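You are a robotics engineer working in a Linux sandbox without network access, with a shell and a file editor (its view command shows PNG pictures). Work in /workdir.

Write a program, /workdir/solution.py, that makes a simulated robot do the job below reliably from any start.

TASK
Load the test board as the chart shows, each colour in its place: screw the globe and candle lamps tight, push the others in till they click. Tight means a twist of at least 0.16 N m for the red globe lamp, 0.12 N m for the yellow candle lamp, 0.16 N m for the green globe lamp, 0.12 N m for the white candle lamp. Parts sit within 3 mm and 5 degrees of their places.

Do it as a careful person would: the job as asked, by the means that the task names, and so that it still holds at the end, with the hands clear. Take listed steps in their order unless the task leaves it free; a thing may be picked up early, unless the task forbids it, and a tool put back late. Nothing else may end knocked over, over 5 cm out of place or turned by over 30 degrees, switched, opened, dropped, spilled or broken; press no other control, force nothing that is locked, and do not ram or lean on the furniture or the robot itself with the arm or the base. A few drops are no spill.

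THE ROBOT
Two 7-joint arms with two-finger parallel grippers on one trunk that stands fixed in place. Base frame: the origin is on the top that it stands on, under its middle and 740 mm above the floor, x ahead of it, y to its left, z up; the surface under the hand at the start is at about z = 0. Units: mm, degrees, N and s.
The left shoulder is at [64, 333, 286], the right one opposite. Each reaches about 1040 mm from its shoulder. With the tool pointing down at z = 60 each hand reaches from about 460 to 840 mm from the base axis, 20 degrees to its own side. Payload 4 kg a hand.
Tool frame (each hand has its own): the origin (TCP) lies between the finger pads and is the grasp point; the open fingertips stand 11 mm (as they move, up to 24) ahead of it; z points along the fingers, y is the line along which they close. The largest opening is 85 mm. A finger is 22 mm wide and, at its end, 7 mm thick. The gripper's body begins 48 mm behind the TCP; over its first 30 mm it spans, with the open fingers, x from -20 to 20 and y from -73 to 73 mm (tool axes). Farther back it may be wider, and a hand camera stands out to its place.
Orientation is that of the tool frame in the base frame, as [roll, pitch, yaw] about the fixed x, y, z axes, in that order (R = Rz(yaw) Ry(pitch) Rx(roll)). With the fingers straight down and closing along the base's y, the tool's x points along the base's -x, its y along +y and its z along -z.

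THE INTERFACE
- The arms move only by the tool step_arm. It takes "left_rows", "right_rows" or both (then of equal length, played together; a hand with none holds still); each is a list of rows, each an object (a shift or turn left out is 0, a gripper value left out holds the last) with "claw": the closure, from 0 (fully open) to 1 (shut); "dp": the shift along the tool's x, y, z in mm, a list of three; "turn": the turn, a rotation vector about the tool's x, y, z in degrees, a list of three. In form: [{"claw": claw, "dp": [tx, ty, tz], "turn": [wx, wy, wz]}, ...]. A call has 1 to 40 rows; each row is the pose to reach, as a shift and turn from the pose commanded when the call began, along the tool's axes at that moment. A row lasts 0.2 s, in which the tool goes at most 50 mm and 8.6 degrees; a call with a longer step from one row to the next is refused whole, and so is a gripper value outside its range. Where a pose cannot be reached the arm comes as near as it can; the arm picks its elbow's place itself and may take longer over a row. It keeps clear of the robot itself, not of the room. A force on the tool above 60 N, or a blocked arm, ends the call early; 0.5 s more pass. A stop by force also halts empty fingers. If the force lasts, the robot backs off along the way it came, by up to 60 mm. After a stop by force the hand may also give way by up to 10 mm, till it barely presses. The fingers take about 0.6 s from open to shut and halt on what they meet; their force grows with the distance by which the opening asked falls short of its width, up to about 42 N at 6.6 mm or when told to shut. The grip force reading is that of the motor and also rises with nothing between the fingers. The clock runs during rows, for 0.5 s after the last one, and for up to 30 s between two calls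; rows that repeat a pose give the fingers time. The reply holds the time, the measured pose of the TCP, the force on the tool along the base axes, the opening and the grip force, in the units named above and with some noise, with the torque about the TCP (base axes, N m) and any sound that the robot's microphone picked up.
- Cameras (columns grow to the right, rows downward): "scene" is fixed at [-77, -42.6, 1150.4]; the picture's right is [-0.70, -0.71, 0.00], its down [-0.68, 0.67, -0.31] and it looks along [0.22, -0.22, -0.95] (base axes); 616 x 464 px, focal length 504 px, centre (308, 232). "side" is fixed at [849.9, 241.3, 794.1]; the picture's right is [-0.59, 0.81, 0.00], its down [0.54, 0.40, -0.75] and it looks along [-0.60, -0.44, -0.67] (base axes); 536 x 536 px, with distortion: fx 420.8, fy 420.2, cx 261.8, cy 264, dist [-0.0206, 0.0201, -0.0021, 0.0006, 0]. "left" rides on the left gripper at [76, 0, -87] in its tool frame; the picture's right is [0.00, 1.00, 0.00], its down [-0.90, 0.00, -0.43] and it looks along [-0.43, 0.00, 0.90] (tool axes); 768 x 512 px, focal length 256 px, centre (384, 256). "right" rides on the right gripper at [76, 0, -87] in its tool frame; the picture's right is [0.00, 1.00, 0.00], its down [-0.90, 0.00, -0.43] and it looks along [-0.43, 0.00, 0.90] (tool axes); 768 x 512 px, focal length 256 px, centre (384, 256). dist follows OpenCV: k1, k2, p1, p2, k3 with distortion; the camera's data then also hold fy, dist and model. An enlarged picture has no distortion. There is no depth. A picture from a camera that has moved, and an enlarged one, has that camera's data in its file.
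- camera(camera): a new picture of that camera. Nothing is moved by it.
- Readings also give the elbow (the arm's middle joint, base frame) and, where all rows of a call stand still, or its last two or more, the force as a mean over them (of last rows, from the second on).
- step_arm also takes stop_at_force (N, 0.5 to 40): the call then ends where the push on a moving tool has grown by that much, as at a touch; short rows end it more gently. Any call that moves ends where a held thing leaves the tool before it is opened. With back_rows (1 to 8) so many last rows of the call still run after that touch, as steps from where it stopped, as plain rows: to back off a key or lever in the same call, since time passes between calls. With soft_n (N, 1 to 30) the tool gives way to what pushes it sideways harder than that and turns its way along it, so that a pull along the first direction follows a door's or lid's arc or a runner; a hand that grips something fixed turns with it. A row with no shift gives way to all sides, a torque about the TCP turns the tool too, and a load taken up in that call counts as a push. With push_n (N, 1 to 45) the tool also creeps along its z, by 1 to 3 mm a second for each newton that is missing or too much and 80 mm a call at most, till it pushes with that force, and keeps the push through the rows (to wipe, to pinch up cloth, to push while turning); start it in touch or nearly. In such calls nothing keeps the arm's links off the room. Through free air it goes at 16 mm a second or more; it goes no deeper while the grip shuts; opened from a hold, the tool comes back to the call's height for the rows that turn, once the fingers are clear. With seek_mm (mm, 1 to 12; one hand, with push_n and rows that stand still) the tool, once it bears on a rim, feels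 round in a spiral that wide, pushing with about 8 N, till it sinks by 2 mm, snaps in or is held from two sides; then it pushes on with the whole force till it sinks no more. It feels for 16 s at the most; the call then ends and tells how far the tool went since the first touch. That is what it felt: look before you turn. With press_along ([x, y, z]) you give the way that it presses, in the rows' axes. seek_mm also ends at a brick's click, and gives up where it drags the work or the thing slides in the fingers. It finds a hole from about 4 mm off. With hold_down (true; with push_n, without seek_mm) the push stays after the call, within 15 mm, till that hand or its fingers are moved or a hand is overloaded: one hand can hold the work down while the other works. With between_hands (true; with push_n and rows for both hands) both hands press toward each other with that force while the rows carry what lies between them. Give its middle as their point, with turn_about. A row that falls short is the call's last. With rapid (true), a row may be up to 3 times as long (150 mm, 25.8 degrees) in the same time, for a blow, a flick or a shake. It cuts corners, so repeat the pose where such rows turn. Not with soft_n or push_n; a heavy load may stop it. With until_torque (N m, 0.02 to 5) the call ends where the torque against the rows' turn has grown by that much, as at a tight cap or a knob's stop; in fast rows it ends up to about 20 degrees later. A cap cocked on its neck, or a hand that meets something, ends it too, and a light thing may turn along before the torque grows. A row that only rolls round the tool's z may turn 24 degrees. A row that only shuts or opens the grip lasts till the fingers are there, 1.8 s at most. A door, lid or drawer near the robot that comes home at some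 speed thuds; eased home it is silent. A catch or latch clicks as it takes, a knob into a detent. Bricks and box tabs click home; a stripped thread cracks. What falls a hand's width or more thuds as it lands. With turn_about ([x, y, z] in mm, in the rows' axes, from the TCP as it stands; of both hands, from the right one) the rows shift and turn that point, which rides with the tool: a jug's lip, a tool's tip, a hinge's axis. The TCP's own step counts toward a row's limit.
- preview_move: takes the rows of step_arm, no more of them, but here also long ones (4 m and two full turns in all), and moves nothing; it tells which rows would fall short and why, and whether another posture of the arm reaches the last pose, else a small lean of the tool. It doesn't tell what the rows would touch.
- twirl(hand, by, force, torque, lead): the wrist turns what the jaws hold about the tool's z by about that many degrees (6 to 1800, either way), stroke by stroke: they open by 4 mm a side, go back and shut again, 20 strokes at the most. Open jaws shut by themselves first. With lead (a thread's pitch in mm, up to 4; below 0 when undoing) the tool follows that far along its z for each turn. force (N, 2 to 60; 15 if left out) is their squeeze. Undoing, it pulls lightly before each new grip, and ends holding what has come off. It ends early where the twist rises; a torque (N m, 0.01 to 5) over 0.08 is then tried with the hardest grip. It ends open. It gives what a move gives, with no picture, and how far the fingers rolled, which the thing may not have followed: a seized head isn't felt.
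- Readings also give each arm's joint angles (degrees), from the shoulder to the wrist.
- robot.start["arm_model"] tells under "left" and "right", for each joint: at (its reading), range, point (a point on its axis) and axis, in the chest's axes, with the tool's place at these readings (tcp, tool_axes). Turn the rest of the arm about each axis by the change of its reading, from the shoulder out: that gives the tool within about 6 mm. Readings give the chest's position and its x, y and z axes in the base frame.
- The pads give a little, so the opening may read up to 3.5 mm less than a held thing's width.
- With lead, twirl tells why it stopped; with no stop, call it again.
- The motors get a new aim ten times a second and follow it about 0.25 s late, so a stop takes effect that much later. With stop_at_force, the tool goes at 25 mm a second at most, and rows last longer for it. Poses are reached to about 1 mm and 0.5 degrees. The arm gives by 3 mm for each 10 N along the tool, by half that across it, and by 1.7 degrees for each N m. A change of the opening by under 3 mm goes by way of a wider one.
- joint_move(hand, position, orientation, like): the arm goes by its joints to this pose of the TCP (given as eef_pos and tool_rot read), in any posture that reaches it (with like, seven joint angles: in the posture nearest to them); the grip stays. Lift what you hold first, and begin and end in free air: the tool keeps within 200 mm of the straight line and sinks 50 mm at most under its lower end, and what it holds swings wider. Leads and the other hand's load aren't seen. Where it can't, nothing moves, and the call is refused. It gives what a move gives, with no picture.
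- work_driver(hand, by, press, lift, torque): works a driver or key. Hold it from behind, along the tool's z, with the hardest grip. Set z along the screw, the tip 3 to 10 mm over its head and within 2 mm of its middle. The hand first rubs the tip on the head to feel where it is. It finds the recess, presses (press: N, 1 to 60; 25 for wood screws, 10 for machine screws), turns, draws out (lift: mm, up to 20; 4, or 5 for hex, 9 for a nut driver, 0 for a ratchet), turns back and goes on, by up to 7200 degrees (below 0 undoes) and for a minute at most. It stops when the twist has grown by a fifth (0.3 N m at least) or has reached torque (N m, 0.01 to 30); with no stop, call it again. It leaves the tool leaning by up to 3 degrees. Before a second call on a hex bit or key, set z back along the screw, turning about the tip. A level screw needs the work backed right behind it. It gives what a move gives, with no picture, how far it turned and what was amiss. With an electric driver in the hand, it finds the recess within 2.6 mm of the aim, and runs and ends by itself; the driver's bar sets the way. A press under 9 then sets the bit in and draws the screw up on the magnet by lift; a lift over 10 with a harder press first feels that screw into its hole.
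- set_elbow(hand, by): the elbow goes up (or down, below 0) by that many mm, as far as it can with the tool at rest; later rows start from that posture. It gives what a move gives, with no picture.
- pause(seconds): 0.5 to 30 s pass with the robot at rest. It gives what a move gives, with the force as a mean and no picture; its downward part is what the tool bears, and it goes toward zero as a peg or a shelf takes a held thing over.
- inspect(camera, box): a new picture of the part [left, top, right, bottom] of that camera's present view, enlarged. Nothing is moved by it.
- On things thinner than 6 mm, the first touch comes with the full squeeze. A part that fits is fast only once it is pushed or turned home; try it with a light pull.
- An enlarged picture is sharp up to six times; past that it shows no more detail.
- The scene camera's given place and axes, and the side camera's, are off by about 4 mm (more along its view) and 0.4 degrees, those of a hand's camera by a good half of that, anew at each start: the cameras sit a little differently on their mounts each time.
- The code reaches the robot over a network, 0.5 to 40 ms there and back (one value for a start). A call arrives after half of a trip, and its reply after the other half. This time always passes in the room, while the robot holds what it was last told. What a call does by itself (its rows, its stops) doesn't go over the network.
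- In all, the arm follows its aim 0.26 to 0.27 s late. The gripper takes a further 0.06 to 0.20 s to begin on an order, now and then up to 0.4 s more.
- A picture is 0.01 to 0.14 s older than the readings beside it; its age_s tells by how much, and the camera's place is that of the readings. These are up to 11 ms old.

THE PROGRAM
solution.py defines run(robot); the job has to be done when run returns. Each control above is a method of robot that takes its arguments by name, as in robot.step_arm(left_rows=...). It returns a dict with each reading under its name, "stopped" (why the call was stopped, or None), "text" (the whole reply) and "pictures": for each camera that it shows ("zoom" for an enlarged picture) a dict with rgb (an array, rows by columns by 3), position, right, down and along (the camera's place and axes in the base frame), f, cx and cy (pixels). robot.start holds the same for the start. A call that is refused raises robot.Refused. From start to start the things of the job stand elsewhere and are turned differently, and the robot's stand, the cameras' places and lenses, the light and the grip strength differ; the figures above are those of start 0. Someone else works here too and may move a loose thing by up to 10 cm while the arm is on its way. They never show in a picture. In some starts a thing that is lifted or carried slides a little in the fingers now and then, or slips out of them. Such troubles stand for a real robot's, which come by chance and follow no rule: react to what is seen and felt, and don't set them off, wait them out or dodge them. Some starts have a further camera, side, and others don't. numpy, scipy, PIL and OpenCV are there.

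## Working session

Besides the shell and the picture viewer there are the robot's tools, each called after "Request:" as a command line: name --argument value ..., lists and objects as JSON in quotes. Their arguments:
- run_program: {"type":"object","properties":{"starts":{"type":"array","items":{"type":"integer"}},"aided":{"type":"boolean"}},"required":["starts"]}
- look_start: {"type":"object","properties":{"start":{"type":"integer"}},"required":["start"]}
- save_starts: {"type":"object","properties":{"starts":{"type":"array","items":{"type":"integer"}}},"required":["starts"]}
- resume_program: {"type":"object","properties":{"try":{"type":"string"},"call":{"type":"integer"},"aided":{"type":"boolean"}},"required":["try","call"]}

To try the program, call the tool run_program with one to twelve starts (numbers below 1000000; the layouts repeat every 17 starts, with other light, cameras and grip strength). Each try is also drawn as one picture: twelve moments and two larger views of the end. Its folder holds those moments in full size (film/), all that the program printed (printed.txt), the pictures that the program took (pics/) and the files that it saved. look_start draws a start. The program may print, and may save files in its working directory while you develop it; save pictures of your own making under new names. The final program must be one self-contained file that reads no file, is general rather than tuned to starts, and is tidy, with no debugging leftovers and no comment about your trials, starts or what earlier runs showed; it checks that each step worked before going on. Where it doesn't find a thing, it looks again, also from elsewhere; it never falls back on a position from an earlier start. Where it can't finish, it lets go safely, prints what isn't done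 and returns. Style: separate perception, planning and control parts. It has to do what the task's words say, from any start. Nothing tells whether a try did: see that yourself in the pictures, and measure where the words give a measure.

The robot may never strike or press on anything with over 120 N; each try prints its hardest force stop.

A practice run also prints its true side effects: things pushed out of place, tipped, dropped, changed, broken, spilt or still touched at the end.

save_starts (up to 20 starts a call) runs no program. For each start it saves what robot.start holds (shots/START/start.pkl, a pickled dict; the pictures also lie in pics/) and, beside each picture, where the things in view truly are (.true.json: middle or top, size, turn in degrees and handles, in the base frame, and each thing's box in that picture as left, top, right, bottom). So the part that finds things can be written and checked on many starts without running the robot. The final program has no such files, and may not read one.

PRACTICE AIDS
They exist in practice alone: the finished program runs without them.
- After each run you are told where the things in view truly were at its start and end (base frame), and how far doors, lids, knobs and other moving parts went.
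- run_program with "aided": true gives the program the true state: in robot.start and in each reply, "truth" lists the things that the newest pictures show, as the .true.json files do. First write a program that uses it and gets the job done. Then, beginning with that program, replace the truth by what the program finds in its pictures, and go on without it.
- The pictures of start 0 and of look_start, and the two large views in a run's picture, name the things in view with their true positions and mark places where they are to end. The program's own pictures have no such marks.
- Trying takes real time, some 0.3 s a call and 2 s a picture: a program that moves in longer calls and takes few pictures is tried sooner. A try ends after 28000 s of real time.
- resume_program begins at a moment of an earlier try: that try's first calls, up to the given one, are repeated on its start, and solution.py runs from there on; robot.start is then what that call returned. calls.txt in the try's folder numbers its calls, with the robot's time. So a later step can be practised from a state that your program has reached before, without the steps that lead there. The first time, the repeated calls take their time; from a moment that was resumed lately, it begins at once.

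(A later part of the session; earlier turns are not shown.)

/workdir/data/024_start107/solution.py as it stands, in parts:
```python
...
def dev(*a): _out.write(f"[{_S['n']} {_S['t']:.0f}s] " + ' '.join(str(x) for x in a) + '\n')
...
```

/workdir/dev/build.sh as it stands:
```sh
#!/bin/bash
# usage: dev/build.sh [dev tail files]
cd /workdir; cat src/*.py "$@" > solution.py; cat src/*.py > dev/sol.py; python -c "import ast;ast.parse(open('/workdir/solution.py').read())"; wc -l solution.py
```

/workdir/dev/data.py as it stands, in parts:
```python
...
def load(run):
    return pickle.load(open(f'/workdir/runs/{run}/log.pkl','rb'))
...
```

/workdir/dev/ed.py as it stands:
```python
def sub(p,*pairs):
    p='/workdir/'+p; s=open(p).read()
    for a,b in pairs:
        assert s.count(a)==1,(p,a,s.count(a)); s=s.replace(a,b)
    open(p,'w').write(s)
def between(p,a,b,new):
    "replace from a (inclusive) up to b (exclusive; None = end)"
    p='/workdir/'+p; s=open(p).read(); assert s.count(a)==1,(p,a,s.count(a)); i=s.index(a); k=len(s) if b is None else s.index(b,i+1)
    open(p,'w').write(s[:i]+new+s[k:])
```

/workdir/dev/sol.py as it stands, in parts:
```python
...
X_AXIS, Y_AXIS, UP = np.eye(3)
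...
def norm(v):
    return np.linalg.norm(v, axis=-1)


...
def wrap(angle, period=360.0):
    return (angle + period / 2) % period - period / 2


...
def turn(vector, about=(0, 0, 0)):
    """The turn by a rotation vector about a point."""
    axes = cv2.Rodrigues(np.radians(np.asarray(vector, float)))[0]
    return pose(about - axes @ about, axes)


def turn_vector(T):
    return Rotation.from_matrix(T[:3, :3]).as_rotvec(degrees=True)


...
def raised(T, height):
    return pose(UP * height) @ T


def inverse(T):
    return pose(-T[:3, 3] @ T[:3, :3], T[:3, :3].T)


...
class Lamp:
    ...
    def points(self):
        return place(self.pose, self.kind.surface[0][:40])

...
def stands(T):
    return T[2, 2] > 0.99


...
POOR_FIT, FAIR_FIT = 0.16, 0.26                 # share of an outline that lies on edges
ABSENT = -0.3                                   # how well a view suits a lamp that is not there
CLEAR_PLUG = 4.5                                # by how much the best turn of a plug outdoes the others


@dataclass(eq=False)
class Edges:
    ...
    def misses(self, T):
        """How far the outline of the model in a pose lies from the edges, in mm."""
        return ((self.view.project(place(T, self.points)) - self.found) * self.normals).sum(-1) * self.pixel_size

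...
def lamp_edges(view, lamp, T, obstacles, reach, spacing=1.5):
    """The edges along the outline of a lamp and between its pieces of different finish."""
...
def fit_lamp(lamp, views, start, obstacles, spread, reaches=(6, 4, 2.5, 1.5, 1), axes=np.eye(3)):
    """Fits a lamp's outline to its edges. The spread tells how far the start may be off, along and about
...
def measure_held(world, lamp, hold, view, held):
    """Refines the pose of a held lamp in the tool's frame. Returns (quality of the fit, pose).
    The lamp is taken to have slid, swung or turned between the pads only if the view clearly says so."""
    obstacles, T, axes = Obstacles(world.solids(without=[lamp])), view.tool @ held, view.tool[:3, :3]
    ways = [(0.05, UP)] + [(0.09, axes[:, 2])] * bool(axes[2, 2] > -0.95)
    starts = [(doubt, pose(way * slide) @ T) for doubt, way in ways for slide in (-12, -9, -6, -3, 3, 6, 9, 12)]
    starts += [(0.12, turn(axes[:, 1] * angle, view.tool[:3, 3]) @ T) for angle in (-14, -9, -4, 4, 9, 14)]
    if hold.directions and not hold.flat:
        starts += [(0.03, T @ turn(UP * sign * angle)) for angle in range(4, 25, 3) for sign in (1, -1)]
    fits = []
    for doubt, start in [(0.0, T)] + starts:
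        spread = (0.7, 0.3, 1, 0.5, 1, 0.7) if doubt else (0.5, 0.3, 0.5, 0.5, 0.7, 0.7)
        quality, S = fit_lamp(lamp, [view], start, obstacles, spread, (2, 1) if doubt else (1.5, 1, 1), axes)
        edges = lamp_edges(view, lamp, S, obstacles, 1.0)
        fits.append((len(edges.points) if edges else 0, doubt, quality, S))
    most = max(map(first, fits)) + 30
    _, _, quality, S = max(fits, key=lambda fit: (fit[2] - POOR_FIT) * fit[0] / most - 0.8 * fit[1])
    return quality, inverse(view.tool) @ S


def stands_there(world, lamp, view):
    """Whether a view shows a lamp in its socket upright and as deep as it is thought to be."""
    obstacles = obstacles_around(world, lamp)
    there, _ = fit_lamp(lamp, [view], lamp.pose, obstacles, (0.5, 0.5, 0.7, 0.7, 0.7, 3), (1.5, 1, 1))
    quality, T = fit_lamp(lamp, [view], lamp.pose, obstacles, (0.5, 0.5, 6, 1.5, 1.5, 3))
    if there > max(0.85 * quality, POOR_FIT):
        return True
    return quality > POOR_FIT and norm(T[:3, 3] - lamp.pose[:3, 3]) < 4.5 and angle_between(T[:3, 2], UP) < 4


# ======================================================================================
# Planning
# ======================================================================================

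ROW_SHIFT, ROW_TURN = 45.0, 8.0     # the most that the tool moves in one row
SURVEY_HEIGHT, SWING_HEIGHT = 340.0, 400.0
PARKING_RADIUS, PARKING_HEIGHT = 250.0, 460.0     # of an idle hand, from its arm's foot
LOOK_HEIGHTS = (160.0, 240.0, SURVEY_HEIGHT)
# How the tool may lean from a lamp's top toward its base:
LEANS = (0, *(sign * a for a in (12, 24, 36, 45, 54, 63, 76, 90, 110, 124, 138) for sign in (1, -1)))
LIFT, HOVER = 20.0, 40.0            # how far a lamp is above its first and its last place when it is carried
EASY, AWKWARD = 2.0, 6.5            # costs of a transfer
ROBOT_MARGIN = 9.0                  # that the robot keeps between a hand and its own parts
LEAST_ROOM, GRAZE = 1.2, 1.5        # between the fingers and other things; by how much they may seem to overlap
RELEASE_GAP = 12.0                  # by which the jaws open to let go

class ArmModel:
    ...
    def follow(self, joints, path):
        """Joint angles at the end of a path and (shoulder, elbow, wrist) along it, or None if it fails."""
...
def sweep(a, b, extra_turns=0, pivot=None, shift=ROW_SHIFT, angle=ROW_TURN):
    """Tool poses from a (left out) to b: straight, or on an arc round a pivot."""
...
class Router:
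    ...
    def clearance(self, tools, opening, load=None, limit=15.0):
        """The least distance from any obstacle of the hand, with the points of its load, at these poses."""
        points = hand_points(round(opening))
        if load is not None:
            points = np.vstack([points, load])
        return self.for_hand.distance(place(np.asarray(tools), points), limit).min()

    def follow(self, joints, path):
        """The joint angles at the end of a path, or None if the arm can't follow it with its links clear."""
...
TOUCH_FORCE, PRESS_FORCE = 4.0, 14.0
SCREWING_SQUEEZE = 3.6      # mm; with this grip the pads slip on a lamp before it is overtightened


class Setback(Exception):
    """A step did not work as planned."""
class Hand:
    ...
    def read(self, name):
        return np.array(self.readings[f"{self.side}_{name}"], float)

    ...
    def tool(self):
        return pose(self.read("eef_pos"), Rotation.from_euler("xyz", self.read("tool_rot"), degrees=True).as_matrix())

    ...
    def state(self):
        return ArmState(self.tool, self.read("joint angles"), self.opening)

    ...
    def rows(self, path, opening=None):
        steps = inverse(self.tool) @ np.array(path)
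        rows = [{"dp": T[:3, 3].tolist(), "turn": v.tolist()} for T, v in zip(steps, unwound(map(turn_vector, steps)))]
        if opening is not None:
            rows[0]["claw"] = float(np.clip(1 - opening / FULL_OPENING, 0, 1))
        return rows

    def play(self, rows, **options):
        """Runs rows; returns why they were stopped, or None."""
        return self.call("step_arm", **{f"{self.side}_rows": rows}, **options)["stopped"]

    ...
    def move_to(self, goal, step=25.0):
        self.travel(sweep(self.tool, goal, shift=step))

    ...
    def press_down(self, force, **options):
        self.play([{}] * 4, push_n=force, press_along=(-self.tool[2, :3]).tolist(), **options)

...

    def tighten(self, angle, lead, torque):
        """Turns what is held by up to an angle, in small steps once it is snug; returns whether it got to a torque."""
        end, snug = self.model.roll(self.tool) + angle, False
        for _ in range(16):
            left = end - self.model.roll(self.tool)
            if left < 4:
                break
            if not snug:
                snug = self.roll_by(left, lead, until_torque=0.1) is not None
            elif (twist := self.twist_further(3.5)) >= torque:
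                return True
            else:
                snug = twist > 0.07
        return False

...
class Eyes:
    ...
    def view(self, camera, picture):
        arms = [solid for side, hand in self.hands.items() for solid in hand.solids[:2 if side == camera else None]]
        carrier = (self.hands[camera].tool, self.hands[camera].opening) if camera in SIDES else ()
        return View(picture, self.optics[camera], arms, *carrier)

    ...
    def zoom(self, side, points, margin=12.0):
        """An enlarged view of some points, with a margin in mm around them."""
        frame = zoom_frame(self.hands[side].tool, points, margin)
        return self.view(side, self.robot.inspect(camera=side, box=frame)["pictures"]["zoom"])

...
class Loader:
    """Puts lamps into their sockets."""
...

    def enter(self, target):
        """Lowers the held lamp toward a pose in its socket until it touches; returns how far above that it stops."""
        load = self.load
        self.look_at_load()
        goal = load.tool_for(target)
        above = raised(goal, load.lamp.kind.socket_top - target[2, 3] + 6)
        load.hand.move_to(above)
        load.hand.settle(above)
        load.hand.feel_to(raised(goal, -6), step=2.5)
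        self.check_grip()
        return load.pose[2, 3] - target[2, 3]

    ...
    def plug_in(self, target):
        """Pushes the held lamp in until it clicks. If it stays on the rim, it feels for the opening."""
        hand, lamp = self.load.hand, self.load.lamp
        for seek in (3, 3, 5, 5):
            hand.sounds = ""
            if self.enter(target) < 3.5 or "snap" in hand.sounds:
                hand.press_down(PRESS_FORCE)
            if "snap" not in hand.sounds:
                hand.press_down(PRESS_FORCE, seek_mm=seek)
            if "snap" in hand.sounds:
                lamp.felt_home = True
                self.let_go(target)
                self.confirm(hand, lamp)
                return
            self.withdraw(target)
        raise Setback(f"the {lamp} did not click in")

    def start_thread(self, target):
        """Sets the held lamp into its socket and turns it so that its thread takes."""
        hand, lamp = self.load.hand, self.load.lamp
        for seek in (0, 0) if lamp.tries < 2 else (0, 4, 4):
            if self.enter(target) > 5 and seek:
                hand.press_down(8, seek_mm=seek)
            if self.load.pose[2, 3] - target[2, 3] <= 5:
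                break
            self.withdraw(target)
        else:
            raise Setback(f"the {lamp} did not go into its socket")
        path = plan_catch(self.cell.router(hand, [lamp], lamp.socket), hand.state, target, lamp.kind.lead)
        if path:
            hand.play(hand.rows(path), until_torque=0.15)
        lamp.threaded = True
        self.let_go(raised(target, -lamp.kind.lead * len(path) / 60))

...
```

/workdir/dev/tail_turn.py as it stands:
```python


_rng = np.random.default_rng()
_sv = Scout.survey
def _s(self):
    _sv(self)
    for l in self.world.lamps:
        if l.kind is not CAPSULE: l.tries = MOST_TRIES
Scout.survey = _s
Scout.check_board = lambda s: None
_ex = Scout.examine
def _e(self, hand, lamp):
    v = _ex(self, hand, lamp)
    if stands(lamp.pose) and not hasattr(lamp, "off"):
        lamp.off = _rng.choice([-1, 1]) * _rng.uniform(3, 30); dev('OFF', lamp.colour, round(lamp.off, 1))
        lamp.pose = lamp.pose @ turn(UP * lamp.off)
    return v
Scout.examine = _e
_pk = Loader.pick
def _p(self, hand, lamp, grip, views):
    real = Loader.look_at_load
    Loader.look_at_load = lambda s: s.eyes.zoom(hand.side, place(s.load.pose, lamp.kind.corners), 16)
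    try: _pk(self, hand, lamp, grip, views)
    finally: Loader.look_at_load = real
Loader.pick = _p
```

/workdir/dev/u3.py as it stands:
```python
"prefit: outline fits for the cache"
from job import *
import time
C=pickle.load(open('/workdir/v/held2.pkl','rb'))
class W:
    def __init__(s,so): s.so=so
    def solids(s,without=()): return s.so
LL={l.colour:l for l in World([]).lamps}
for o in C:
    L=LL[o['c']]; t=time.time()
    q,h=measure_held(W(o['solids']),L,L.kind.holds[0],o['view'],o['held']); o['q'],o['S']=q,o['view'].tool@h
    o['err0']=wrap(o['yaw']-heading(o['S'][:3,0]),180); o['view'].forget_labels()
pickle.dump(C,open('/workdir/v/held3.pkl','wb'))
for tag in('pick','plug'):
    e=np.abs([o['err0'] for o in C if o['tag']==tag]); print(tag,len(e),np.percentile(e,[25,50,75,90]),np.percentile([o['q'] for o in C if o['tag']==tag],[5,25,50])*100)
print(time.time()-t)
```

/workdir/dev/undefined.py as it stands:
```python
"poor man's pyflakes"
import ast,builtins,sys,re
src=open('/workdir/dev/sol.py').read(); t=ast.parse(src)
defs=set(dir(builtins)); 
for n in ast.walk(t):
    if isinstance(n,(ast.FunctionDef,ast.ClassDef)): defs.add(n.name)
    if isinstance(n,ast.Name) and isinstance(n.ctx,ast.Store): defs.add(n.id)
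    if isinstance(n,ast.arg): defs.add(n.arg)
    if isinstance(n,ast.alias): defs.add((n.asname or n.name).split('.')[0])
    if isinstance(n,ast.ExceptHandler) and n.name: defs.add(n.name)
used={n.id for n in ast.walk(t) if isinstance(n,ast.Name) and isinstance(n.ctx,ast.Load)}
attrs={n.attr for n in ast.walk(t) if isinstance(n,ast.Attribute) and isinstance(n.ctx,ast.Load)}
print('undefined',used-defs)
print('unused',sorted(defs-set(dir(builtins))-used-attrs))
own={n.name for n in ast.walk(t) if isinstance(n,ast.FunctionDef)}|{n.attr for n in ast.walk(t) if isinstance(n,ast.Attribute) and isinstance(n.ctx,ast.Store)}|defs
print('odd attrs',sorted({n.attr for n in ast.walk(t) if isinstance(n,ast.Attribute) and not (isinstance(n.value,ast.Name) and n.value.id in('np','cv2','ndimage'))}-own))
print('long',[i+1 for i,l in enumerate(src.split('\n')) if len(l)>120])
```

```bash
cd /workdir; dev/build.sh; cat > dev/u10.sh <<'EOF'
for f in /workdir/runs/$1_*/dev.txt; do grep -E "OFF|  enter |stands_there p|PRINT Setb|measure_held|CENTRE" $f | sed -E 's/.*OFF (\w+) (\S+)/@\1 off \2/; s/.*enter (\S+) off.*/e\1/; s/.*stands_there.*dyaw (\S+).*/END \1/; s/.*measure_held.*dyaw (\S+).*/h\1/; s/.*CENTRE (.*)/C[\1]/; s/.*PRINT Setback: (.*)/<\1>/' | tr '\n' ' ' | sed 's/@/\n/g'; done | cut -c1-220
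EOF
bash dev/u10.sh 040; echo; grep -h " TW " runs/040_*/dev.txt
```

```text
2682 solution.py

pink off 29.0 h29.5 e13.7 h29.5 e13.6 h29.9 e13.6 h29.4 e13.6 <the pink capsule lamp did not click in.> h29.3 h-0.1 e1.3 END 1.8 
purple off 14.5 h14.7 e12.3 h13.8 e11.7 h12.0 e10.4 h9.1 e8.8 <the purple capsule lamp did not click in.> h5.6 <the purple capsule lamp is no longer where it was.> h-0.0 h-0.6 h-0.2 e1.1 END 1.8 
pink off 4.0 h4.9 e11.3 END 2.0 
purple off -4.6 <the purple capsule lamp could not be measured.> <the purple capsule lamp could not be measured.> h0.9 e0.7 END 2.0 
pink off 13.2 h13.3 e11.7 h4.3 e11.6 END 2.0 
purple off 24.2 h23.9 e12.3 h3.9 e9.5 END 2.0 
purple off 5.0 h5.2 e10.8 END 4.0 
pink off -19.1 h-19.2 e11.6 h-19.1 e11.5 h-19.1 e11.6 h-19.1 e11.4 <the pink capsule lamp did not click in.> h-18.4 h-0.3 e0.5 END 2.0 

[178 243s] TW pink lean 12 F [-1.8 -0.4 12.5] y 0: 2>1(-1) 4>4(-2) 6>5(-4) 8>7(-12) 10>9(-19) 12>9(-23) 10>8(-10) 8>6(-1) 6>3(5) 4>2(5) 2>-1(8) -0>-2(-2) -2>-4(1) -4>-6(4) -6>-8(18) -4>-6(6) -2>-4(2) 0>-2(-2)
[397 534s] TW purple lean 46 F [ 1.7  0.7 14.9] y 0: 2>1(-3) 4>3(-3) 6>5(-7) 8>7(-8) 10>8(-11) 12>8(-12) 10>7(-4) 8>5(4) 6>3(5) 4>1(3) 2>0(2) -0>-2(-5) -2>-4(3) -4>-6(4) -6>-7(10) -4>-5(0) -2>-3(-5) -0>-2(-9)
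[130 158s] TW pink lean 24 F [-1.  -0.5  1.5] y -4: 2>-2(-1) 4>0(-4) 6>2(-2) 8>4(0) 10>6(-6) 12>7(-9) 10>6(-7) 8>4(5) 6>2(6) 4>0(0) 2>-1(1) -0>-3(1) -2>-4(6) -4>-6(10) -6>-7(11) -4>-6(7) -2>-4(2) -0>-2(5)
[261 295s] TW purple lean 24 F [ 1.4 -3.1 15.5] y -1: 2>1(3) 4>2(1) 6>4(-2) 8>6(-3) 10>7(-7) 12>8(-7) 10>6(2) 8>4(4) 5>2(-3) 4>1(2) 2>-1(2) -0>-3(5) -2>-5(8) -4>-7(4) -6>-7(8) -4>-6(4) -2>-4(3) 0>-2(-1)
[133 155s] TW pink lean 5 F [0.7 0.7 1.2] y -4: 2>-2(0) 4>0(-3) 6>2(-2) 8>4(0) 10>5(0) 12>7(-10) 10>6(-1) 8>3(1) 6>2(1) 4>0(-2) 2>-1(-1) -0>-4(2) -2>-5(3) -4>-7(8) -6>-8(15) -4>-6(4) -2>-4(4) -0>-2(-2)
[212 231s] TW purple lean 9 F [ 0.2 -0.3  1.1] y -4: 2>-2(-2) 4>0(-2) 6>2(-7) 8>4(0) 10>6(-6) 12>7(-11) 10>6(-1) 8>3(-2) 6>2(4) 4>0(4) 2>-2(5) 0>-4(4) -2>-5(4) -4>-7(9) -6>-7(8) -4>-5(0) -2>-3(-1) -0>-2(-3)
[119 131s] TW purple lean 0 F [ 0.4 -0.4  1.2] y -5: 2>-3(1) 4>-1(0) 6>1(-3) 8>3(-2) 10>5(-4) 12>7(-8) 10>5(-3) 8>3(0) 6>1(2) 4>-1(4) 2>-3(-2) 0>-5(3) -2>-7(14) -4>-8(19) -6>-10(30) -5>-9(15) -2>-6(-3) -0>-4(2)
[253 317s] TW pink lean 0 F [-2.6 -2.7 14. ] y 0: 2>1(3) 4>3(4) 6>5(-3) 8>6(-2) 10>7(-7) 12>9(-23) 10>8(-6) 8>5(0) 6>3(4) 4>1(2) 2>0(1) -0>-3(3) -2>-4(2) -4>-6(5) -6>-8(14) -4>-6(1) -2>-4(2) 0>-2(-3)
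```

```bash
cd /workdir/dev && python - <<'EOF'
from ed import sub
sub('src/24_fit.py',
("""CLEAR_PLUG = 4.5                                # by how much the best turn of a plug outdoes the others
""","""CLEAR_PLUG = 4.5                                # by how much the best turn of a plug outdoes the others
CLEAR_ROLL = 3.3                                # the same for a plug that has rolled between the pads
SHIFT_IN_FINGERS = (0.7, 0.3, 1, 0.5, 1, 0.7)   # how far a guess at a held lamp's pose may be off, in the tool's axes
"""))
sub('src/28_measure.py',
("""    _, _, quality, S = max(fits, key=lambda fit: (fit[2] - POOR_FIT) * fit[0] / most - 0.8 * fit[1])
    return quality, inverse(view.tool) @ S
""","""    _, _, quality, S = max(fits, key=lambda fit: (fit[2] - POOR_FIT) * fit[0] / most - 0.8 * fit[1])
    if rolls_in_fingers(lamp.kind, hold) and stands(S):
        S = rolled_plug(lamp, view, S, obstacles)
    return quality, inverse(view.tool) @ S


def rolls_in_fingers(kind, hold):
    \"\"\"Whether a lamp with a plug is held where it is round, so that the jaws do not set the plug's turn.\"\"\"
    return bool(kind.plug_top and not hold.flat and not hold.covers_base)


def rolled_plug(lamp, view, T, obstacles):
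    \"\"\"The pose of a held round lamp, turned about its axis if the edges of its base clearly say that it has rolled.\"\"\"
    def score(S):
        edges = lamp_edges(view, lamp, S, obstacles, 0.8, spacing=0.4)
        if not edges:
            return 0.0
        heights = edges.points[:, 2] - lamp.kind.plug_top
        fit = edges.strength * np.exp(-(edges.misses(S) / 0.4) ** 2) - 0.3
        return fit @ np.select([heights < 0, heights < 14], [1.0, 0.5])

    yaws = np.arange(-32, 33, 4)
    poses = [fit_lamp(lamp, [view], T @ turn(UP * yaw), obstacles, SHIFT_IN_FINGERS, (1.5, 1), view.tool[:3, :3])[1]
             for yaw in yaws]
    scores = ndimage.gaussian_filter1d([score(S) for S in poses], 0.8, mode="nearest")
    best = scores.argmax()
    clear = abs(yaws[best]) > 6 and scores[best] > max(scores[len(yaws) // 2], 0) + CLEAR_ROLL
    return poses[best] if clear else T
"""),
("""        spread = (0.7, 0.3, 1, 0.5, 1, 0.7) if doubt else (0.5, 0.3, 0.5, 0.5, 0.7, 0.7)
""","""        spread = SHIFT_IN_FINGERS if doubt else (0.5, 0.3, 0.5, 0.5, 0.7, 0.7)
"""))
sub('src/60_control.py',
("""SCREWING_SQUEEZE = 3.6      # mm; with this grip the pads slip on a lamp before it is overtightened
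""","""SCREWING_SQUEEZE = 3.6      # mm; with this grip the pads slip on a lamp before it is overtightened
PLUG_PLAY = 5.0             # degrees that a flat plug can turn either way in its socket
PLUG_GIVE = 30.0            # degrees that it turns beyond that for each N m
"""),
("""    def tighten(self, angle, lead, torque):
""","""    def torque_at(self, goal):
        \"\"\"Moves the tool to a pose close by and returns the torque on it there, about the vertical.\"\"\"
        self.play(self.rows(sweep(self.tool, goal, angle=3.0) + [goal] * 3))
        return self.read("torque")[2]

    def tighten(self, angle, lead, torque):
"""))
sub('src/74_loader.py',
("""        above = raised(goal, load.lamp.kind.socket_top - target[2, 3] + 6)
        load.hand.move_to(above)
""","""        above = raised(goal, load.lamp.kind.socket_top - target[2, 3] + 6)
        if norm(turn_vector(inverse(load.hand.tool) @ goal)) > 6 and not self.has_room([above, goal]):
            raise Setback(f"the {load.lamp} has turned too far in the fingers")
        load.hand.move_to(above)
"""),
("""    def enter(self, target):
""","""    def has_room(self, path):
        \"\"\"Whether the hand that holds a lamp at its socket can follow a short path without meeting anything.\"\"\"
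        hand, lamp = self.load.hand, self.load.lamp
        router = self.cell.router(hand, [lamp], lamp.socket)
        return router.clearance(path, hand.opening) > 0 and router.follow(hand.state.joints, path) is not None

    def enter(self, target):
"""),
("""        hand, lamp = self.load.hand, self.load.lamp
        for seek in (3, 3, 5, 5):
""","""        hand, lamp, felt_in = self.load.hand, self.load.lamp, False
        for seek in (3, 3, 5, 5):
"""),
("""                hand.press_down(PRESS_FORCE, seek_mm=seek)
            if "snap" in hand.sounds:
                lamp.felt_home = True
""","""                hand.press_down(PRESS_FORCE, seek_mm=seek)
                felt_in = True
            if "snap" in hand.sounds:
                lamp.felt_home = True
                if felt_in and rolls_in_fingers(lamp.kind, self.load.hold):
                    self.centre_plug(target)
"""),
("""    def start_thread(self, target):
""","""    def centre_plug(self, target):
        \"\"\"A plug that was felt in may lie turned against one side of its socket. This tries it gently both ways,
        and leaves it turned away from the side that resists.\"\"\"
        hand, start = self.load.hand, self.load.hand.tool
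        trials = [turn(UP * angle, target[:3, 3]) @ start for angle in (PLUG_PLAY, -PLUG_PLAY)]
        if self.has_room(trials):
            angle = np.clip(PLUG_GIVE * sum(map(hand.torque_at, trials)), 1 - PLUG_PLAY, PLUG_PLAY - 1)
            hand.move_to(turn(UP * angle, target[:3, 3]) @ start)

    def start_thread(self, target):
"""))
EOF
cat > tail_centre.py <<'EOF'


_cp = Loader.centre_plug
def _c(self, T):
    hand, lamp = self.load.hand, self.load.lamp
    def yaw():
        self.eyes.zoom(hand.side, lamp.points * 0 + T[:3, 3], 30); return wrap(_S['truth'][lamp.colour]['yaw'] - 90, 180)
    a = yaw(); T0 = hand.tool; n = _S['n']; _cp(self, T); n = _S['n'] - n; dev('CENTRE', f'{a:.0f}>{yaw():.0f} by {turn_vector(hand.tool @ inverse(T0))[2]:.1f} calls {n}')
Loader.centre_plug = _c
EOF
cd ..; dev/build.sh dev/tail_log.py dev/tail_turn.py dev/tail_centre.py; cd dev; python undefined.py | grep -v odd; diff <(cat ../bak/src_2150/*.py) sol.py | grep -c '^[<>]'; python u3.py
```

```text
2846 solution.py
undefined set()
unused ['_', '__init__', '__str__', 'run']
long []
59
pick 53 [0.8 1.8 3.8 5.5] [42.7 54.2 62.3]
plug 75 [ 1.1  3.8  6.4 16.2] [38.8 50.2 57.3]
0.7729527950286865
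```

Request:
run_program --starts '[34000,34002,34003,34004,34006,34007,34008,34011]' --aided true

```text
start 34000: the program ran to its end; ended at 163 s after 127 calls; force stops 0; side effects: none; picture: runs/041_start34000/film.png
truly, at the start (base frame, mm): blue spot lamp middle [404.0, -424.0, 24.0], turned -48.0 degrees; orange spot lamp middle [152.0, 67.0, 24.0], turned 104.0 degrees; pink capsule lamp middle [112.0, -631.0, 29.0], turned 102.0 degrees; purple capsule lamp middle [213.0, 154.0, 29.0], turned 55.0 degrees; red globe lamp middle [322.0, -505.0, 50.0], turned -112.0 degrees; yellow candle lamp middle [145.0, -47.0, 47.0], turned 106.0 degrees; green globe lamp middle [398.0, 207.0, 44.0], turned -127.0 degrees; white candle lamp middle [416.0, -313.0, 47.0], turned -49.0 degrees; black tube lamp middle [427.0, 80.0, 51.0], turned -82.0 degrees; teal tube lamp middle [486.0, -654.0, 51.0], turned 72.0 degrees; lamp carrier middle [310.0, 65.0, 13.0], turned -90.0 degrees; loading chart middle [564.0, -150.0, 133.0], turned -88.0 degrees; lamp carrier middle [331.0, -593.0, 13.0], turned -86.0 degrees; parts crate middle [620.0, -710.0, 45.0], turned -92.0 degrees
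truly, at the end (base frame, mm): blue spot lamp middle [404.0, -424.0, 24.0], turned -48.0 degrees; orange spot lamp middle [152.0, 67.0, 24.0], turned 104.0 degrees; pink capsule lamp middle [249.0, -160.0, 57.0], turned -90.0 degrees; purple capsule lamp middle [249.0, -280.0, 57.0], turned 87.0 degrees; red globe lamp middle [322.0, -505.0, 50.0], turned -112.0 degrees; yellow candle lamp middle [145.0, -47.0, 47.0], turned 106.0 degrees; green globe lamp middle [398.0, 207.0, 44.0], turned -127.0 degrees; white candle lamp middle [416.0, -313.0, 47.0], turned -49.0 degrees; black tube lamp middle [427.0, 80.0, 51.0], turned -82.0 degrees; teal tube lamp middle [486.0, -654.0, 51.0], turned 72.0 degrees
Not done: red globe lamp, green globe lamp, yellow candle lamp, white candle lamp, blue spot lamp, orange spot lamp, black tube lamp, teal tube lamp.

start 34002: the program ran to its end; ended at 181 s after 137 calls; force stops 0; side effects: none; picture: runs/041_start34002/film.png
truly, at the start (base frame, mm): blue spot lamp middle [479.0, -321.0, 24.0], turned 173.0 degrees; orange spot lamp middle [382.0, 23.0, 24.0], turned -93.0 degrees; pink capsule lamp middle [144.0, -188.0, 29.0], turned 77.0 degrees; purple capsule lamp middle [419.0, -68.0, 29.0], turned 49.0 degrees; red globe lamp middle [319.0, -446.0, 50.0], turned 96.0 degrees; yellow candle lamp middle [201.0, 166.0, 47.0], turned -168.0 degrees; green globe lamp middle [547.0, 221.0, 44.0], turned -16.0 degrees; black tube lamp middle [83.0, 99.0, 51.0], turned -27.0 degrees; teal tube lamp middle [130.0, -274.0, 51.0], turned -73.0 degrees; loading chart middle [559.0, -64.0, 133.0], turned -90.0 degrees; lamp carrier middle [314.0, -365.0, 13.0], turned -90.0 degrees; parts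 crate middle [620.0, -510.0, 45.0], turned -92.0 degrees
truly, at the end (base frame, mm): blue spot lamp middle [479.0, -321.0, 24.0], turned 173.0 degrees; orange spot lamp middle [382.0, 23.0, 24.0], turned -93.0 degrees; pink capsule lamp middle [249.0, 40.0, 57.0], turned 92.0 degrees; purple capsule lamp middle [249.0, -80.0, 57.0], turned 87.0 degrees; red globe lamp middle [319.0, -446.0, 50.0], turned 96.0 degrees; yellow candle lamp middle [201.0, 166.0, 47.0], turned -168.0 degrees; green globe lamp middle [547.0, 221.0, 44.0], turned -16.0 degrees; white candle lamp middle [98.0, -417.0, 47.0], turned 15.0 degrees; black tube lamp middle [83.0, 99.0, 51.0], turned -27.0 degrees; teal tube lamp middle [130.0, -274.0, 51.0], turned -73.0 degrees
Not done: red globe lamp, green globe lamp, yellow candle lamp, white candle lamp, blue spot lamp, orange spot lamp, black tube lamp, teal tube lamp.

start 34003: the program ran to its end; ended at 193 s after 139 calls; force stops 0; side effects: none; picture: runs/041_start34003/film.png
truly, at the start (base frame, mm): blue spot lamp middle [379.0, -273.0, 24.0], turned 33.0 degrees; orange spot lamp middle [117.0, 431.0, 24.0], turned -100.0 degrees; pink capsule lamp middle [47.0, -165.0, 29.0], turned -159.0 degrees; purple capsule lamp middle [195.0, 421.0, 29.0], turned -162.0 degrees; red globe lamp middle [157.0, -92.0, 44.0], turned -92.0 degrees; yellow candle lamp middle [171.0, 518.0, 47.0], turned -105.0 degrees; green globe lamp middle [271.0, 442.0, 22.0], turned 148.0 degrees; white candle lamp middle [143.0, -239.0, 47.0], turned -97.0 degrees; black tube lamp middle [426.0, 208.0, 51.0], turned 14.0 degrees; teal tube lamp middle [429.0, -115.0, 51.0], turned 117.0 degrees; loading chart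 middle [575.0, 120.0, 133.0], turned -94.0 degrees; lamp carrier middle [310.0, -115.0, 13.0], turned -90.0 degrees; parts crate middle [620.0, -260.0, 45.0], turned -92.0 degrees; lamp carrier middle [338.0, 541.0, 13.0], turned -101.0 degrees
truly, at the end (base frame, mm): blue spot lamp middle [379.0, -273.0, 24.0], turned 33.0 degrees; orange spot lamp middle [117.0, 431.0, 24.0], turned -100.0 degrees; pink capsule lamp middle [249.0, 290.0, 57.0], turned -92.0 degrees; purple capsule lamp middle [249.0, 170.0, 57.0], turned -87.0 degrees; red globe lamp middle [157.0, -92.0, 44.0], turned -92.0 degrees; yellow candle lamp middle [171.0, 518.0, 47.0], turned -105.0 degrees; green globe lamp middle [271.0, 442.0, 22.0], turned 148.0 degrees; white candle lamp middle [143.0, -239.0, 47.0], turned -97.0 degrees; black tube lamp middle [426.0, 208.0, 51.0], turned 14.0 degrees; teal tube lamp middle [429.0, -115.0, 51.0], turned 117.0 degrees
Not done: red globe lamp, green globe lamp, yellow candle lamp, white candle lamp, blue spot lamp, orange spot lamp, black tube lamp, teal tube lamp.

start 34004: the program ran to its end; ended at 179 s after 132 calls; force stops 0; side effects: none; picture: runs/041_start34004/film.png
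truly, at the start (base frame, mm): blue spot lamp middle [198.0, -558.0, 24.0], turned 8.0 degrees; orange spot lamp middle [251.0, 63.0, 24.0], turned 73.0 degrees; pink capsule lamp middle [228.0, -624.0, 29.0], turned 109.0 degrees; purple capsule lamp middle [439.0, 118.0, 29.0], turned -120.0 degrees; red globe lamp middle [402.0, -296.0, 44.0], turned 64.0 degrees; yellow candle lamp middle [358.0, 310.0, 47.0], turned 54.0 degrees; green globe lamp middle [80.0, 107.0, 44.0], turned -18.0 degrees; white candle lamp middle [192.0, -461.0, 18.0], turned -152.0 degrees; black tube lamp middle [417.0, -54.0, 51.0], turned -15.0 degrees; teal tube lamp middle [412.0, -405.0, 51.0], turned -161.0 degrees; loading chart middle [580.0, -208.0, 133.0], turned -99.0 degrees; lamp carrier middle [310.0, 165.0, 13.0], turned -90.0 degrees; lamp carrier middle [310.0, -465.0, 13.0], turned -90.0 degrees
truly, at the end (base frame, mm): blue spot lamp middle [198.0, -558.0, 24.0], turned 8.0 degrees; orange spot lamp middle [251.0, 63.0, 24.0], turned 73.0 degrees; pink capsule lamp middle [249.0, -60.0, 57.0], turned -91.0 degrees; purple capsule lamp middle [249.0, -180.0, 57.0], turned -89.0 degrees; red globe lamp middle [402.0, -296.0, 44.0], turned 64.0 degrees; yellow candle lamp middle [358.0, 310.0, 47.0], turned 54.0 degrees; green globe lamp middle [80.0, 107.0, 44.0], turned -18.0 degrees; white candle lamp middle [192.0, -461.0, 18.0], turned -152.0 degrees; black tube lamp middle [417.0, -54.0, 51.0], turned -15.0 degrees; teal tube lamp middle [412.0, -405.0, 51.0], turned -161.0 degrees
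Not done: red globe lamp, green globe lamp, yellow candle lamp, white candle lamp, blue spot lamp, orange spot lamp, black tube lamp, teal tube lamp.

start 34006: the program ran to its end; ended at 161 s after 128 calls; force stops 0; side effects: none; picture: runs/041_start34006/film.png
truly, at the start (base frame, mm): blue spot lamp middle [190.0, -592.0, 24.0], turned -109.0 degrees; orange spot lamp middle [498.0, 79.0, 24.0], turned -74.0 degrees; pink capsule lamp middle [480.0, -622.0, 29.0], turned 27.0 degrees; purple capsule lamp middle [179.0, -69.0, 29.0], turned 110.0 degrees; red globe lamp middle [388.0, -204.0, 44.0], turned 37.0 degrees; yellow candle lamp middle [399.0, 229.0, 47.0], turned 11.0 degrees; green globe lamp middle [138.0, 93.0, 44.0], turned -164.0 degrees; white candle lamp middle [297.0, -735.0, 47.0], turned -171.0 degrees; black tube lamp middle [84.0, 24.0, 51.0], turned 130.0 degrees; teal tube lamp middle [412.0, -274.0, 51.0], turned 12.0 degrees; lamp carrier middle [310.0, 65.0, 13.0], turned -90.0 degrees; lamp carrier middle [310.0, -565.0, 13.0], turned -90.0 degrees; parts crate middle [620.0, -710.0, 45.0], turned -92.0 degrees; loading chart middle [573.0, -244.0, 133.0], turned -86.0 degrees
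truly, at the end (base frame, mm): blue spot lamp middle [190.0, -592.0, 24.0], turned -109.0 degrees; orange spot lamp middle [498.0, 79.0, 24.0], turned -74.0 degrees; pink capsule lamp middle [249.0, -160.0, 57.0], turned 91.0 degrees; purple capsule lamp middle [249.0, -280.0, 57.0], turned 89.0 degrees; red globe lamp middle [388.0, -204.0, 44.0], turned 37.0 degrees; yellow candle lamp middle [399.0, 229.0, 47.0], turned 11.0 degrees; green globe lamp middle [138.0, 93.0, 44.0], turned -164.0 degrees; white candle lamp middle [297.0, -735.0, 47.0], turned -171.0 degrees; black tube lamp middle [84.0, 24.0, 51.0], turned 130.0 degrees; teal tube lamp middle [412.0, -274.0, 51.0], turned 12.0 degrees
Not done: red globe lamp, green globe lamp, yellow candle lamp, white candle lamp, blue spot lamp, orange spot lamp, black tube lamp, teal tube lamp.

start 34007: the program ran to its end; ended at 422 s after 285 calls; force stops 0; side effects: none; picture: runs/041_start34007/film.png
truly, at the start (base frame, mm): blue spot lamp middle [169.0, -330.0, 24.0], turned 44.0 degrees; orange spot lamp middle [288.0, 451.0, 30.0], turned -158.0 degrees; pink capsule lamp middle [221.0, -223.0, 29.0], turned 41.0 degrees; purple capsule lamp middle [408.0, 165.0, 29.0], turned 20.0 degrees; red globe lamp middle [129.0, -216.0, 44.0], turned -45.0 degrees; yellow candle lamp middle [469.0, 436.0, 47.0], turned -135.0 degrees; green globe lamp middle [101.0, 167.0, 44.0], turned 76.0 degrees; white candle lamp middle [440.0, -318.0, 47.0], turned -109.0 degrees; black tube lamp middle [264.0, 294.0, 57.0], turned 146.0 degrees; teal tube lamp middle [365.0, -353.0, 57.0], turned 47.0 degrees; loading chart middle [544.0, -46.0, 133.0], turned -88.0 degrees; parts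 crate middle [620.0, -410.0, 45.0], turned -92.0 degrees; lamp carrier middle [310.0, -265.0, 13.0], turned -90.0 degrees; lamp carrier middle [310.0, 365.0, 13.0], turned -90.0 degrees
truly, at the end (base frame, mm): blue spot lamp middle [169.0, -330.0, 24.0], turned 44.0 degrees; orange spot lamp middle [288.0, 451.0, 30.0], turned -158.0 degrees; pink capsule lamp middle [249.0, 140.0, 57.0], turned -88.0 degrees; purple capsule lamp middle [249.0, 20.0, 57.0], turned 86.0 degrees; red globe lamp middle [129.0, -216.0, 44.0], turned -45.0 degrees; yellow candle lamp middle [469.0, 436.0, 47.0], turned -135.0 degrees; green globe lamp middle [101.0, 167.0, 44.0], turned 76.0 degrees; white candle lamp middle [440.0, -318.0, 47.0], turned -109.0 degrees; black tube lamp middle [264.0, 294.0, 57.0], turned 146.0 degrees; teal tube lamp middle [365.0, -353.0, 57.0], turned 47.0 degrees
Setback: the pink capsule lamp did not click in.
Setback: the pink capsule lamp is no longer where it was.
Setback: the pink capsule lamp is no longer where it was.
Not done: red globe lamp, green globe lamp, yellow candle lamp, white candle lamp, blue spot lamp, orange spot lamp, black tube lamp, teal tube lamp.

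start 34008: the program ran to its end; ended at 180 s after 132 calls; force stops 0; side effects: none; picture: runs/041_start34008/film.png
truly, at the start (base frame, mm): blue spot lamp middle [156.0, -110.0, 24.0], turned -33.0 degrees; pink capsule lamp middle [437.0, -235.0, 29.0], turned 158.0 degrees; purple capsule lamp middle [513.0, 641.0, 29.0], turned -92.0 degrees; red globe lamp middle [416.0, -20.0, 50.0], turned 100.0 degrees; yellow candle lamp middle [322.0, 484.0, 53.0], turned -63.0 degrees; green globe lamp middle [408.0, 388.0, 44.0], turned -169.0 degrees; white candle lamp middle [170.0, 45.0, 47.0], turned -123.0 degrees; black tube lamp middle [83.0, 611.0, 51.0], turned -44.0 degrees; teal tube lamp middle [215.0, -221.0, 51.0], turned 141.0 degrees; lamp carrier middle [350.0, -61.0, 13.0], turned -93.0 degrees; lamp carrier middle [338.0, 558.0, 13.0], turned -92.0 degrees; loading chart middle [573.0, 247.0, 133.0], turned -92.0 degrees; parts crate middle [620.0, -210.0, 45.0], turned -92.0 degrees
truly, at the end (base frame, mm): blue spot lamp middle [156.0, -110.0, 24.0], turned -33.0 degrees; orange spot lamp middle [205.0, 535.0, 24.0], turned -2.0 degrees; pink capsule lamp middle [249.0, 340.0, 57.0], turned -90.0 degrees; purple capsule lamp middle [249.0, 220.0, 57.0], turned -91.0 degrees; red globe lamp middle [416.0, -20.0, 50.0], turned 100.0 degrees; yellow candle lamp middle [322.0, 484.0, 53.0], turned -63.0 degrees; green globe lamp middle [408.0, 388.0, 44.0], turned -169.0 degrees; white candle lamp middle [170.0, 45.0, 47.0], turned -123.0 degrees; black tube lamp middle [83.0, 611.0, 51.0], turned -44.0 degrees; teal tube lamp middle [215.0, -221.0, 51.0], turned 141.0 degrees
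Not done: red globe lamp, green globe lamp, yellow candle lamp, white candle lamp, blue spot lamp, orange spot lamp, black tube lamp, teal tube lamp.

start 34011: the program ran to its end; ended at 170 s after 124 calls; force stops 0; side effects: none; picture: runs/041_start34011/film.png
truly, at the start (base frame, mm): blue spot lamp middle [126.0, -187.0, 24.0], turned -1.0 degrees; orange spot lamp middle [309.0, 413.0, 30.0], turned 88.0 degrees; pink capsule lamp middle [407.0, 123.0, 29.0], turned -119.0 degrees; purple capsule lamp middle [420.0, 282.0, 29.0], turned -11.0 degrees; red globe lamp middle [404.0, -153.0, 44.0], turned 16.0 degrees; yellow candle lamp middle [374.0, 287.0, 47.0], turned 169.0 degrees; green globe lamp middle [344.0, 537.0, 44.0], turned -145.0 degrees; white candle lamp middle [180.0, 3.0, 47.0], turned 162.0 degrees; black tube lamp middle [423.0, 481.0, 51.0], turned -4.0 degrees; teal tube lamp middle [217.0, -155.0, 8.0], turned -178.0 degrees; loading chart middle [581.0, 77.0, 133.0], turned -100.0 degrees; lamp carrier middle [310.0, 415.0, 13.0], turned -90.0 degrees; lamp carrier middle [310.0, -215.0, 13.0], turned -90.0 degrees
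truly, at the end (base frame, mm): blue spot lamp middle [126.0, -187.0, 24.0], turned -1.0 degrees; orange spot lamp middle [309.0, 413.0, 30.0], turned 88.0 degrees; pink capsule lamp middle [249.0, 190.0, 57.0], turned -90.0 degrees; purple capsule lamp middle [249.0, 70.0, 57.0], turned -91.0 degrees; red globe lamp middle [404.0, -153.0, 44.0], turned 16.0 degrees; yellow candle lamp middle [374.0, 287.0, 47.0], turned 169.0 degrees; green globe lamp middle [344.0, 537.0, 44.0], turned -145.0 degrees; white candle lamp middle [180.0, 3.0, 47.0], turned 162.0 degrees; black tube lamp middle [423.0, 481.0, 51.0], turned -4.0 degrees; teal tube lamp middle [217.0, -155.0, 8.0], turned -178.0 degrees
Not done: red globe lamp, green globe lamp, yellow candle lamp, white candle lamp, blue spot lamp, orange spot lamp, black tube lamp, teal tube lamp.
```

```bash
cd /workdir; dev/build.sh; bash dev/u10.sh 041
```

```text
2737 solution.py

pink off -4.2 h-0.3 e1.4 END -0.1 
purple off -25.8 h4.8 e11.4 C[-5>-3 by 2.2 calls 3] END 2.9 
purple off -20.9 h11.8 e11.9 C[-3>-3 by 0.7 calls 3] END 3.0 
pink off 12.6 h-1.9 e1.5 END -2.0 
pink off 16.0 h-0.3 e11.8 C[0>-2 by -1.2 calls 3] END 2.0 
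purple off -11.9 h-3.3 e0.7 END -3.0 
pink off 29.2 h1.7 e10.7 C[-2>-1 by 2.8 calls 3] END 1.0 
purple off -8.0 h-1.3 e-1.0 END -1.0 
pink off -12.9 h-4.4 e11.0 C[5>1 by -3.8 calls 3] END -1.0 
purple off 7.6 h1.0 e-0.0 END 1.0 
pink off 28.4 h31.2 e14.4 h46.6 e13.3 h47.2 e12.8 h46.0 e13.1 <the pink capsule lamp did not click in.> h46.7 <the pink capsule lamp is no longer where it was.> <the pink capsule lamp is no longer where it was.> h0.2 h-2
purple off 24.5 h9.0 e11.7 C[-4>-4 by 1.3 calls 3] END 4.0 
purple off 28.0 h-0.2 e11.0 C[0>-1 by -1.4 calls 3] END 1.0 
pink off -5.2 h-6.3 e11.4 C[5>0 by -3.8 calls 3] END -0.0 
purple off 24.4 h1.0 e0.6 END 1.0 
pink off 24.7 h0.9 e10.6 C[-1>0 by 0.4 calls 3] END -0.0 
```

```bash
cd /workdir/dev && python - <<'EOF'
from ed import sub
sub('src/74_loader.py',
("""        trials = [turn(UP * angle, target[:3, 3]) @ start for angle in (PLUG_PLAY, -PLUG_PLAY)]
""","""        trials = [turn(UP * sign * (PLUG_PLAY + 1), target[:3, 3]) @ start for sign in (1, -1)]
"""))
EOF
cd .. && dev/build.sh && md5sum solution.py && cd dev && python undefined.py | grep -v odd; diff <(cat ../bak/src_2150/*.py) ../solution.py; grep -nE "open\(|pickle|truth|import " ../solution.py
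```

```text
2737 solution.py
50972b8c9530e8c4e62fe20fcf3cd7d4  solution.py
undefined set()
unused ['_', '__init__', '__str__', 'run']
long []
830a831,832
> CLEAR_ROLL = 3.3                                # the same for a plug that has rolled between the pads
> SHIFT_IN_FINGERS = (0.7, 0.3, 1, 0.5, 1, 0.7)   # how far a guess at a held lamp's pose may be off, in the tool's axes
1223c1225
<         spread = (0.7, 0.3, 1, 0.5, 1, 0.7) if doubt else (0.5, 0.3, 0.5, 0.5, 0.7, 0.7)
---
>         spread = SHIFT_IN_FINGERS if doubt else (0.5, 0.3, 0.5, 0.5, 0.7, 0.7)
1228a1231,1232
>     if rolls_in_fingers(lamp.kind, hold) and stands(S):
>         S = rolled_plug(lamp, view, S, obstacles)
1231a1236,1259
> def rolls_in_fingers(kind, hold):
>     """Whether a lamp with a plug is held where it is round, so that the jaws do not set the plug's turn."""
>     return bool(kind.plug_top and not hold.flat and not hold.covers_base)
> 
> 
> def rolled_plug(lamp, view, T, obstacles):
>     """The pose of a held round lamp, turned about its axis if the edges of its base clearly say that it has rolled."""
>     def score(S):
>         edges = lamp_edges(view, lamp, S, obstacles, 0.8, spacing=0.4)
>         if not edges:
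>             return 0.0
>         heights = edges.points[:, 2] - lamp.kind.plug_top
>         fit = edges.strength * np.exp(-(edges.misses(S) / 0.4) ** 2) - 0.3
>         return fit @ np.select([heights < 0, heights < 14], [1.0, 0.5])
> 
>     yaws = np.arange(-32, 33, 4)
>     poses = [fit_lamp(lamp, [view], T @ turn(UP * yaw), obstacles, SHIFT_IN_FINGERS, (1.5, 1), view.tool[:3, :3])[1]
>              for yaw in yaws]
>     scores = ndimage.gaussian_filter1d([score(S) for S in poses], 0.8, mode="nearest")
>     best = scores.argmax()
>     clear = abs(yaws[best]) > 6 and scores[best] > max(scores[len(yaws) // 2], 0) + CLEAR_ROLL
>     return poses[best] if clear else T
> 
> 
1934a1963,1964
> PLUG_PLAY = 5.0             # degrees that a flat plug can turn either way in its socket
> PLUG_GIVE = 30.0            # degrees that it turns beyond that for each N m
2071a2102,2106
>     def torque_at(self, goal):
>         """Moves the tool to a pose close by and returns the torque on it there, about the vertical."""
>         self.play(self.rows(sweep(self.tool, goal, angle=3.0) + [goal] * 3))
>         return self.read("torque")[2]
> 
2493a2529,2534
>     def has_room(self, path):
>         """Whether the hand that holds a lamp at its socket can follow a short path without meeting anything."""
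>         hand, lamp = self.load.hand, self.load.lamp
>         router = self.cell.router(hand, [lamp], lamp.socket)
>         return router.clearance(path, hand.opening) > 0 and router.follow(hand.state.joints, path) is not None
> 
2499a2541,2542
>         if norm(turn_vector(inverse(load.hand.tool) @ goal)) > 6 and not self.has_room([above, goal]):
>             raise Setback(f"the {load.lamp} has turned too far in the fingers")
2512c2555
<         hand, lamp = self.load.hand, self.load.lamp
---
>         hand, lamp, felt_in = self.load.hand, self.load.lamp, False
2518a2562
>                 felt_in = True
2520a2565,2566
>                 if felt_in and rolls_in_fingers(lamp.kind, self.load.hold):
>                     self.centre_plug(target)
2525a2572,2580
> 
>     def centre_plug(self, target):
>         """A plug that was felt in may lie turned against one side of its socket. This tries it gently both ways,
>         and leaves it turned away from the side that resists."""
>         hand, start = self.load.hand, self.load.hand.tool
>         trials = [turn(UP * sign * (PLUG_PLAY + 1), target[:3, 3]) @ start for sign in (1, -1)]
>         if self.has_room(trials):
>             angle = np.clip(PLUG_GIVE * sum(map(hand.torque_at, trials)), 1 - PLUG_PLAY, PLUG_PLAY - 1)
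>             hand.move_to(turn(UP * angle, target[:3, 3]) @ start)
6:import collections
7:import contextlib
8:import copy
9:import functools
10:import heapq
11:import itertools
12:from dataclasses import dataclass, field, replace
14:import cv2
15:import numpy as np
16:from scipy import ndimage
17:from scipy.optimize import least_squares
18:from scipy.spatial import ConvexHull
19:from scipy.spatial.transform import Rotation
```

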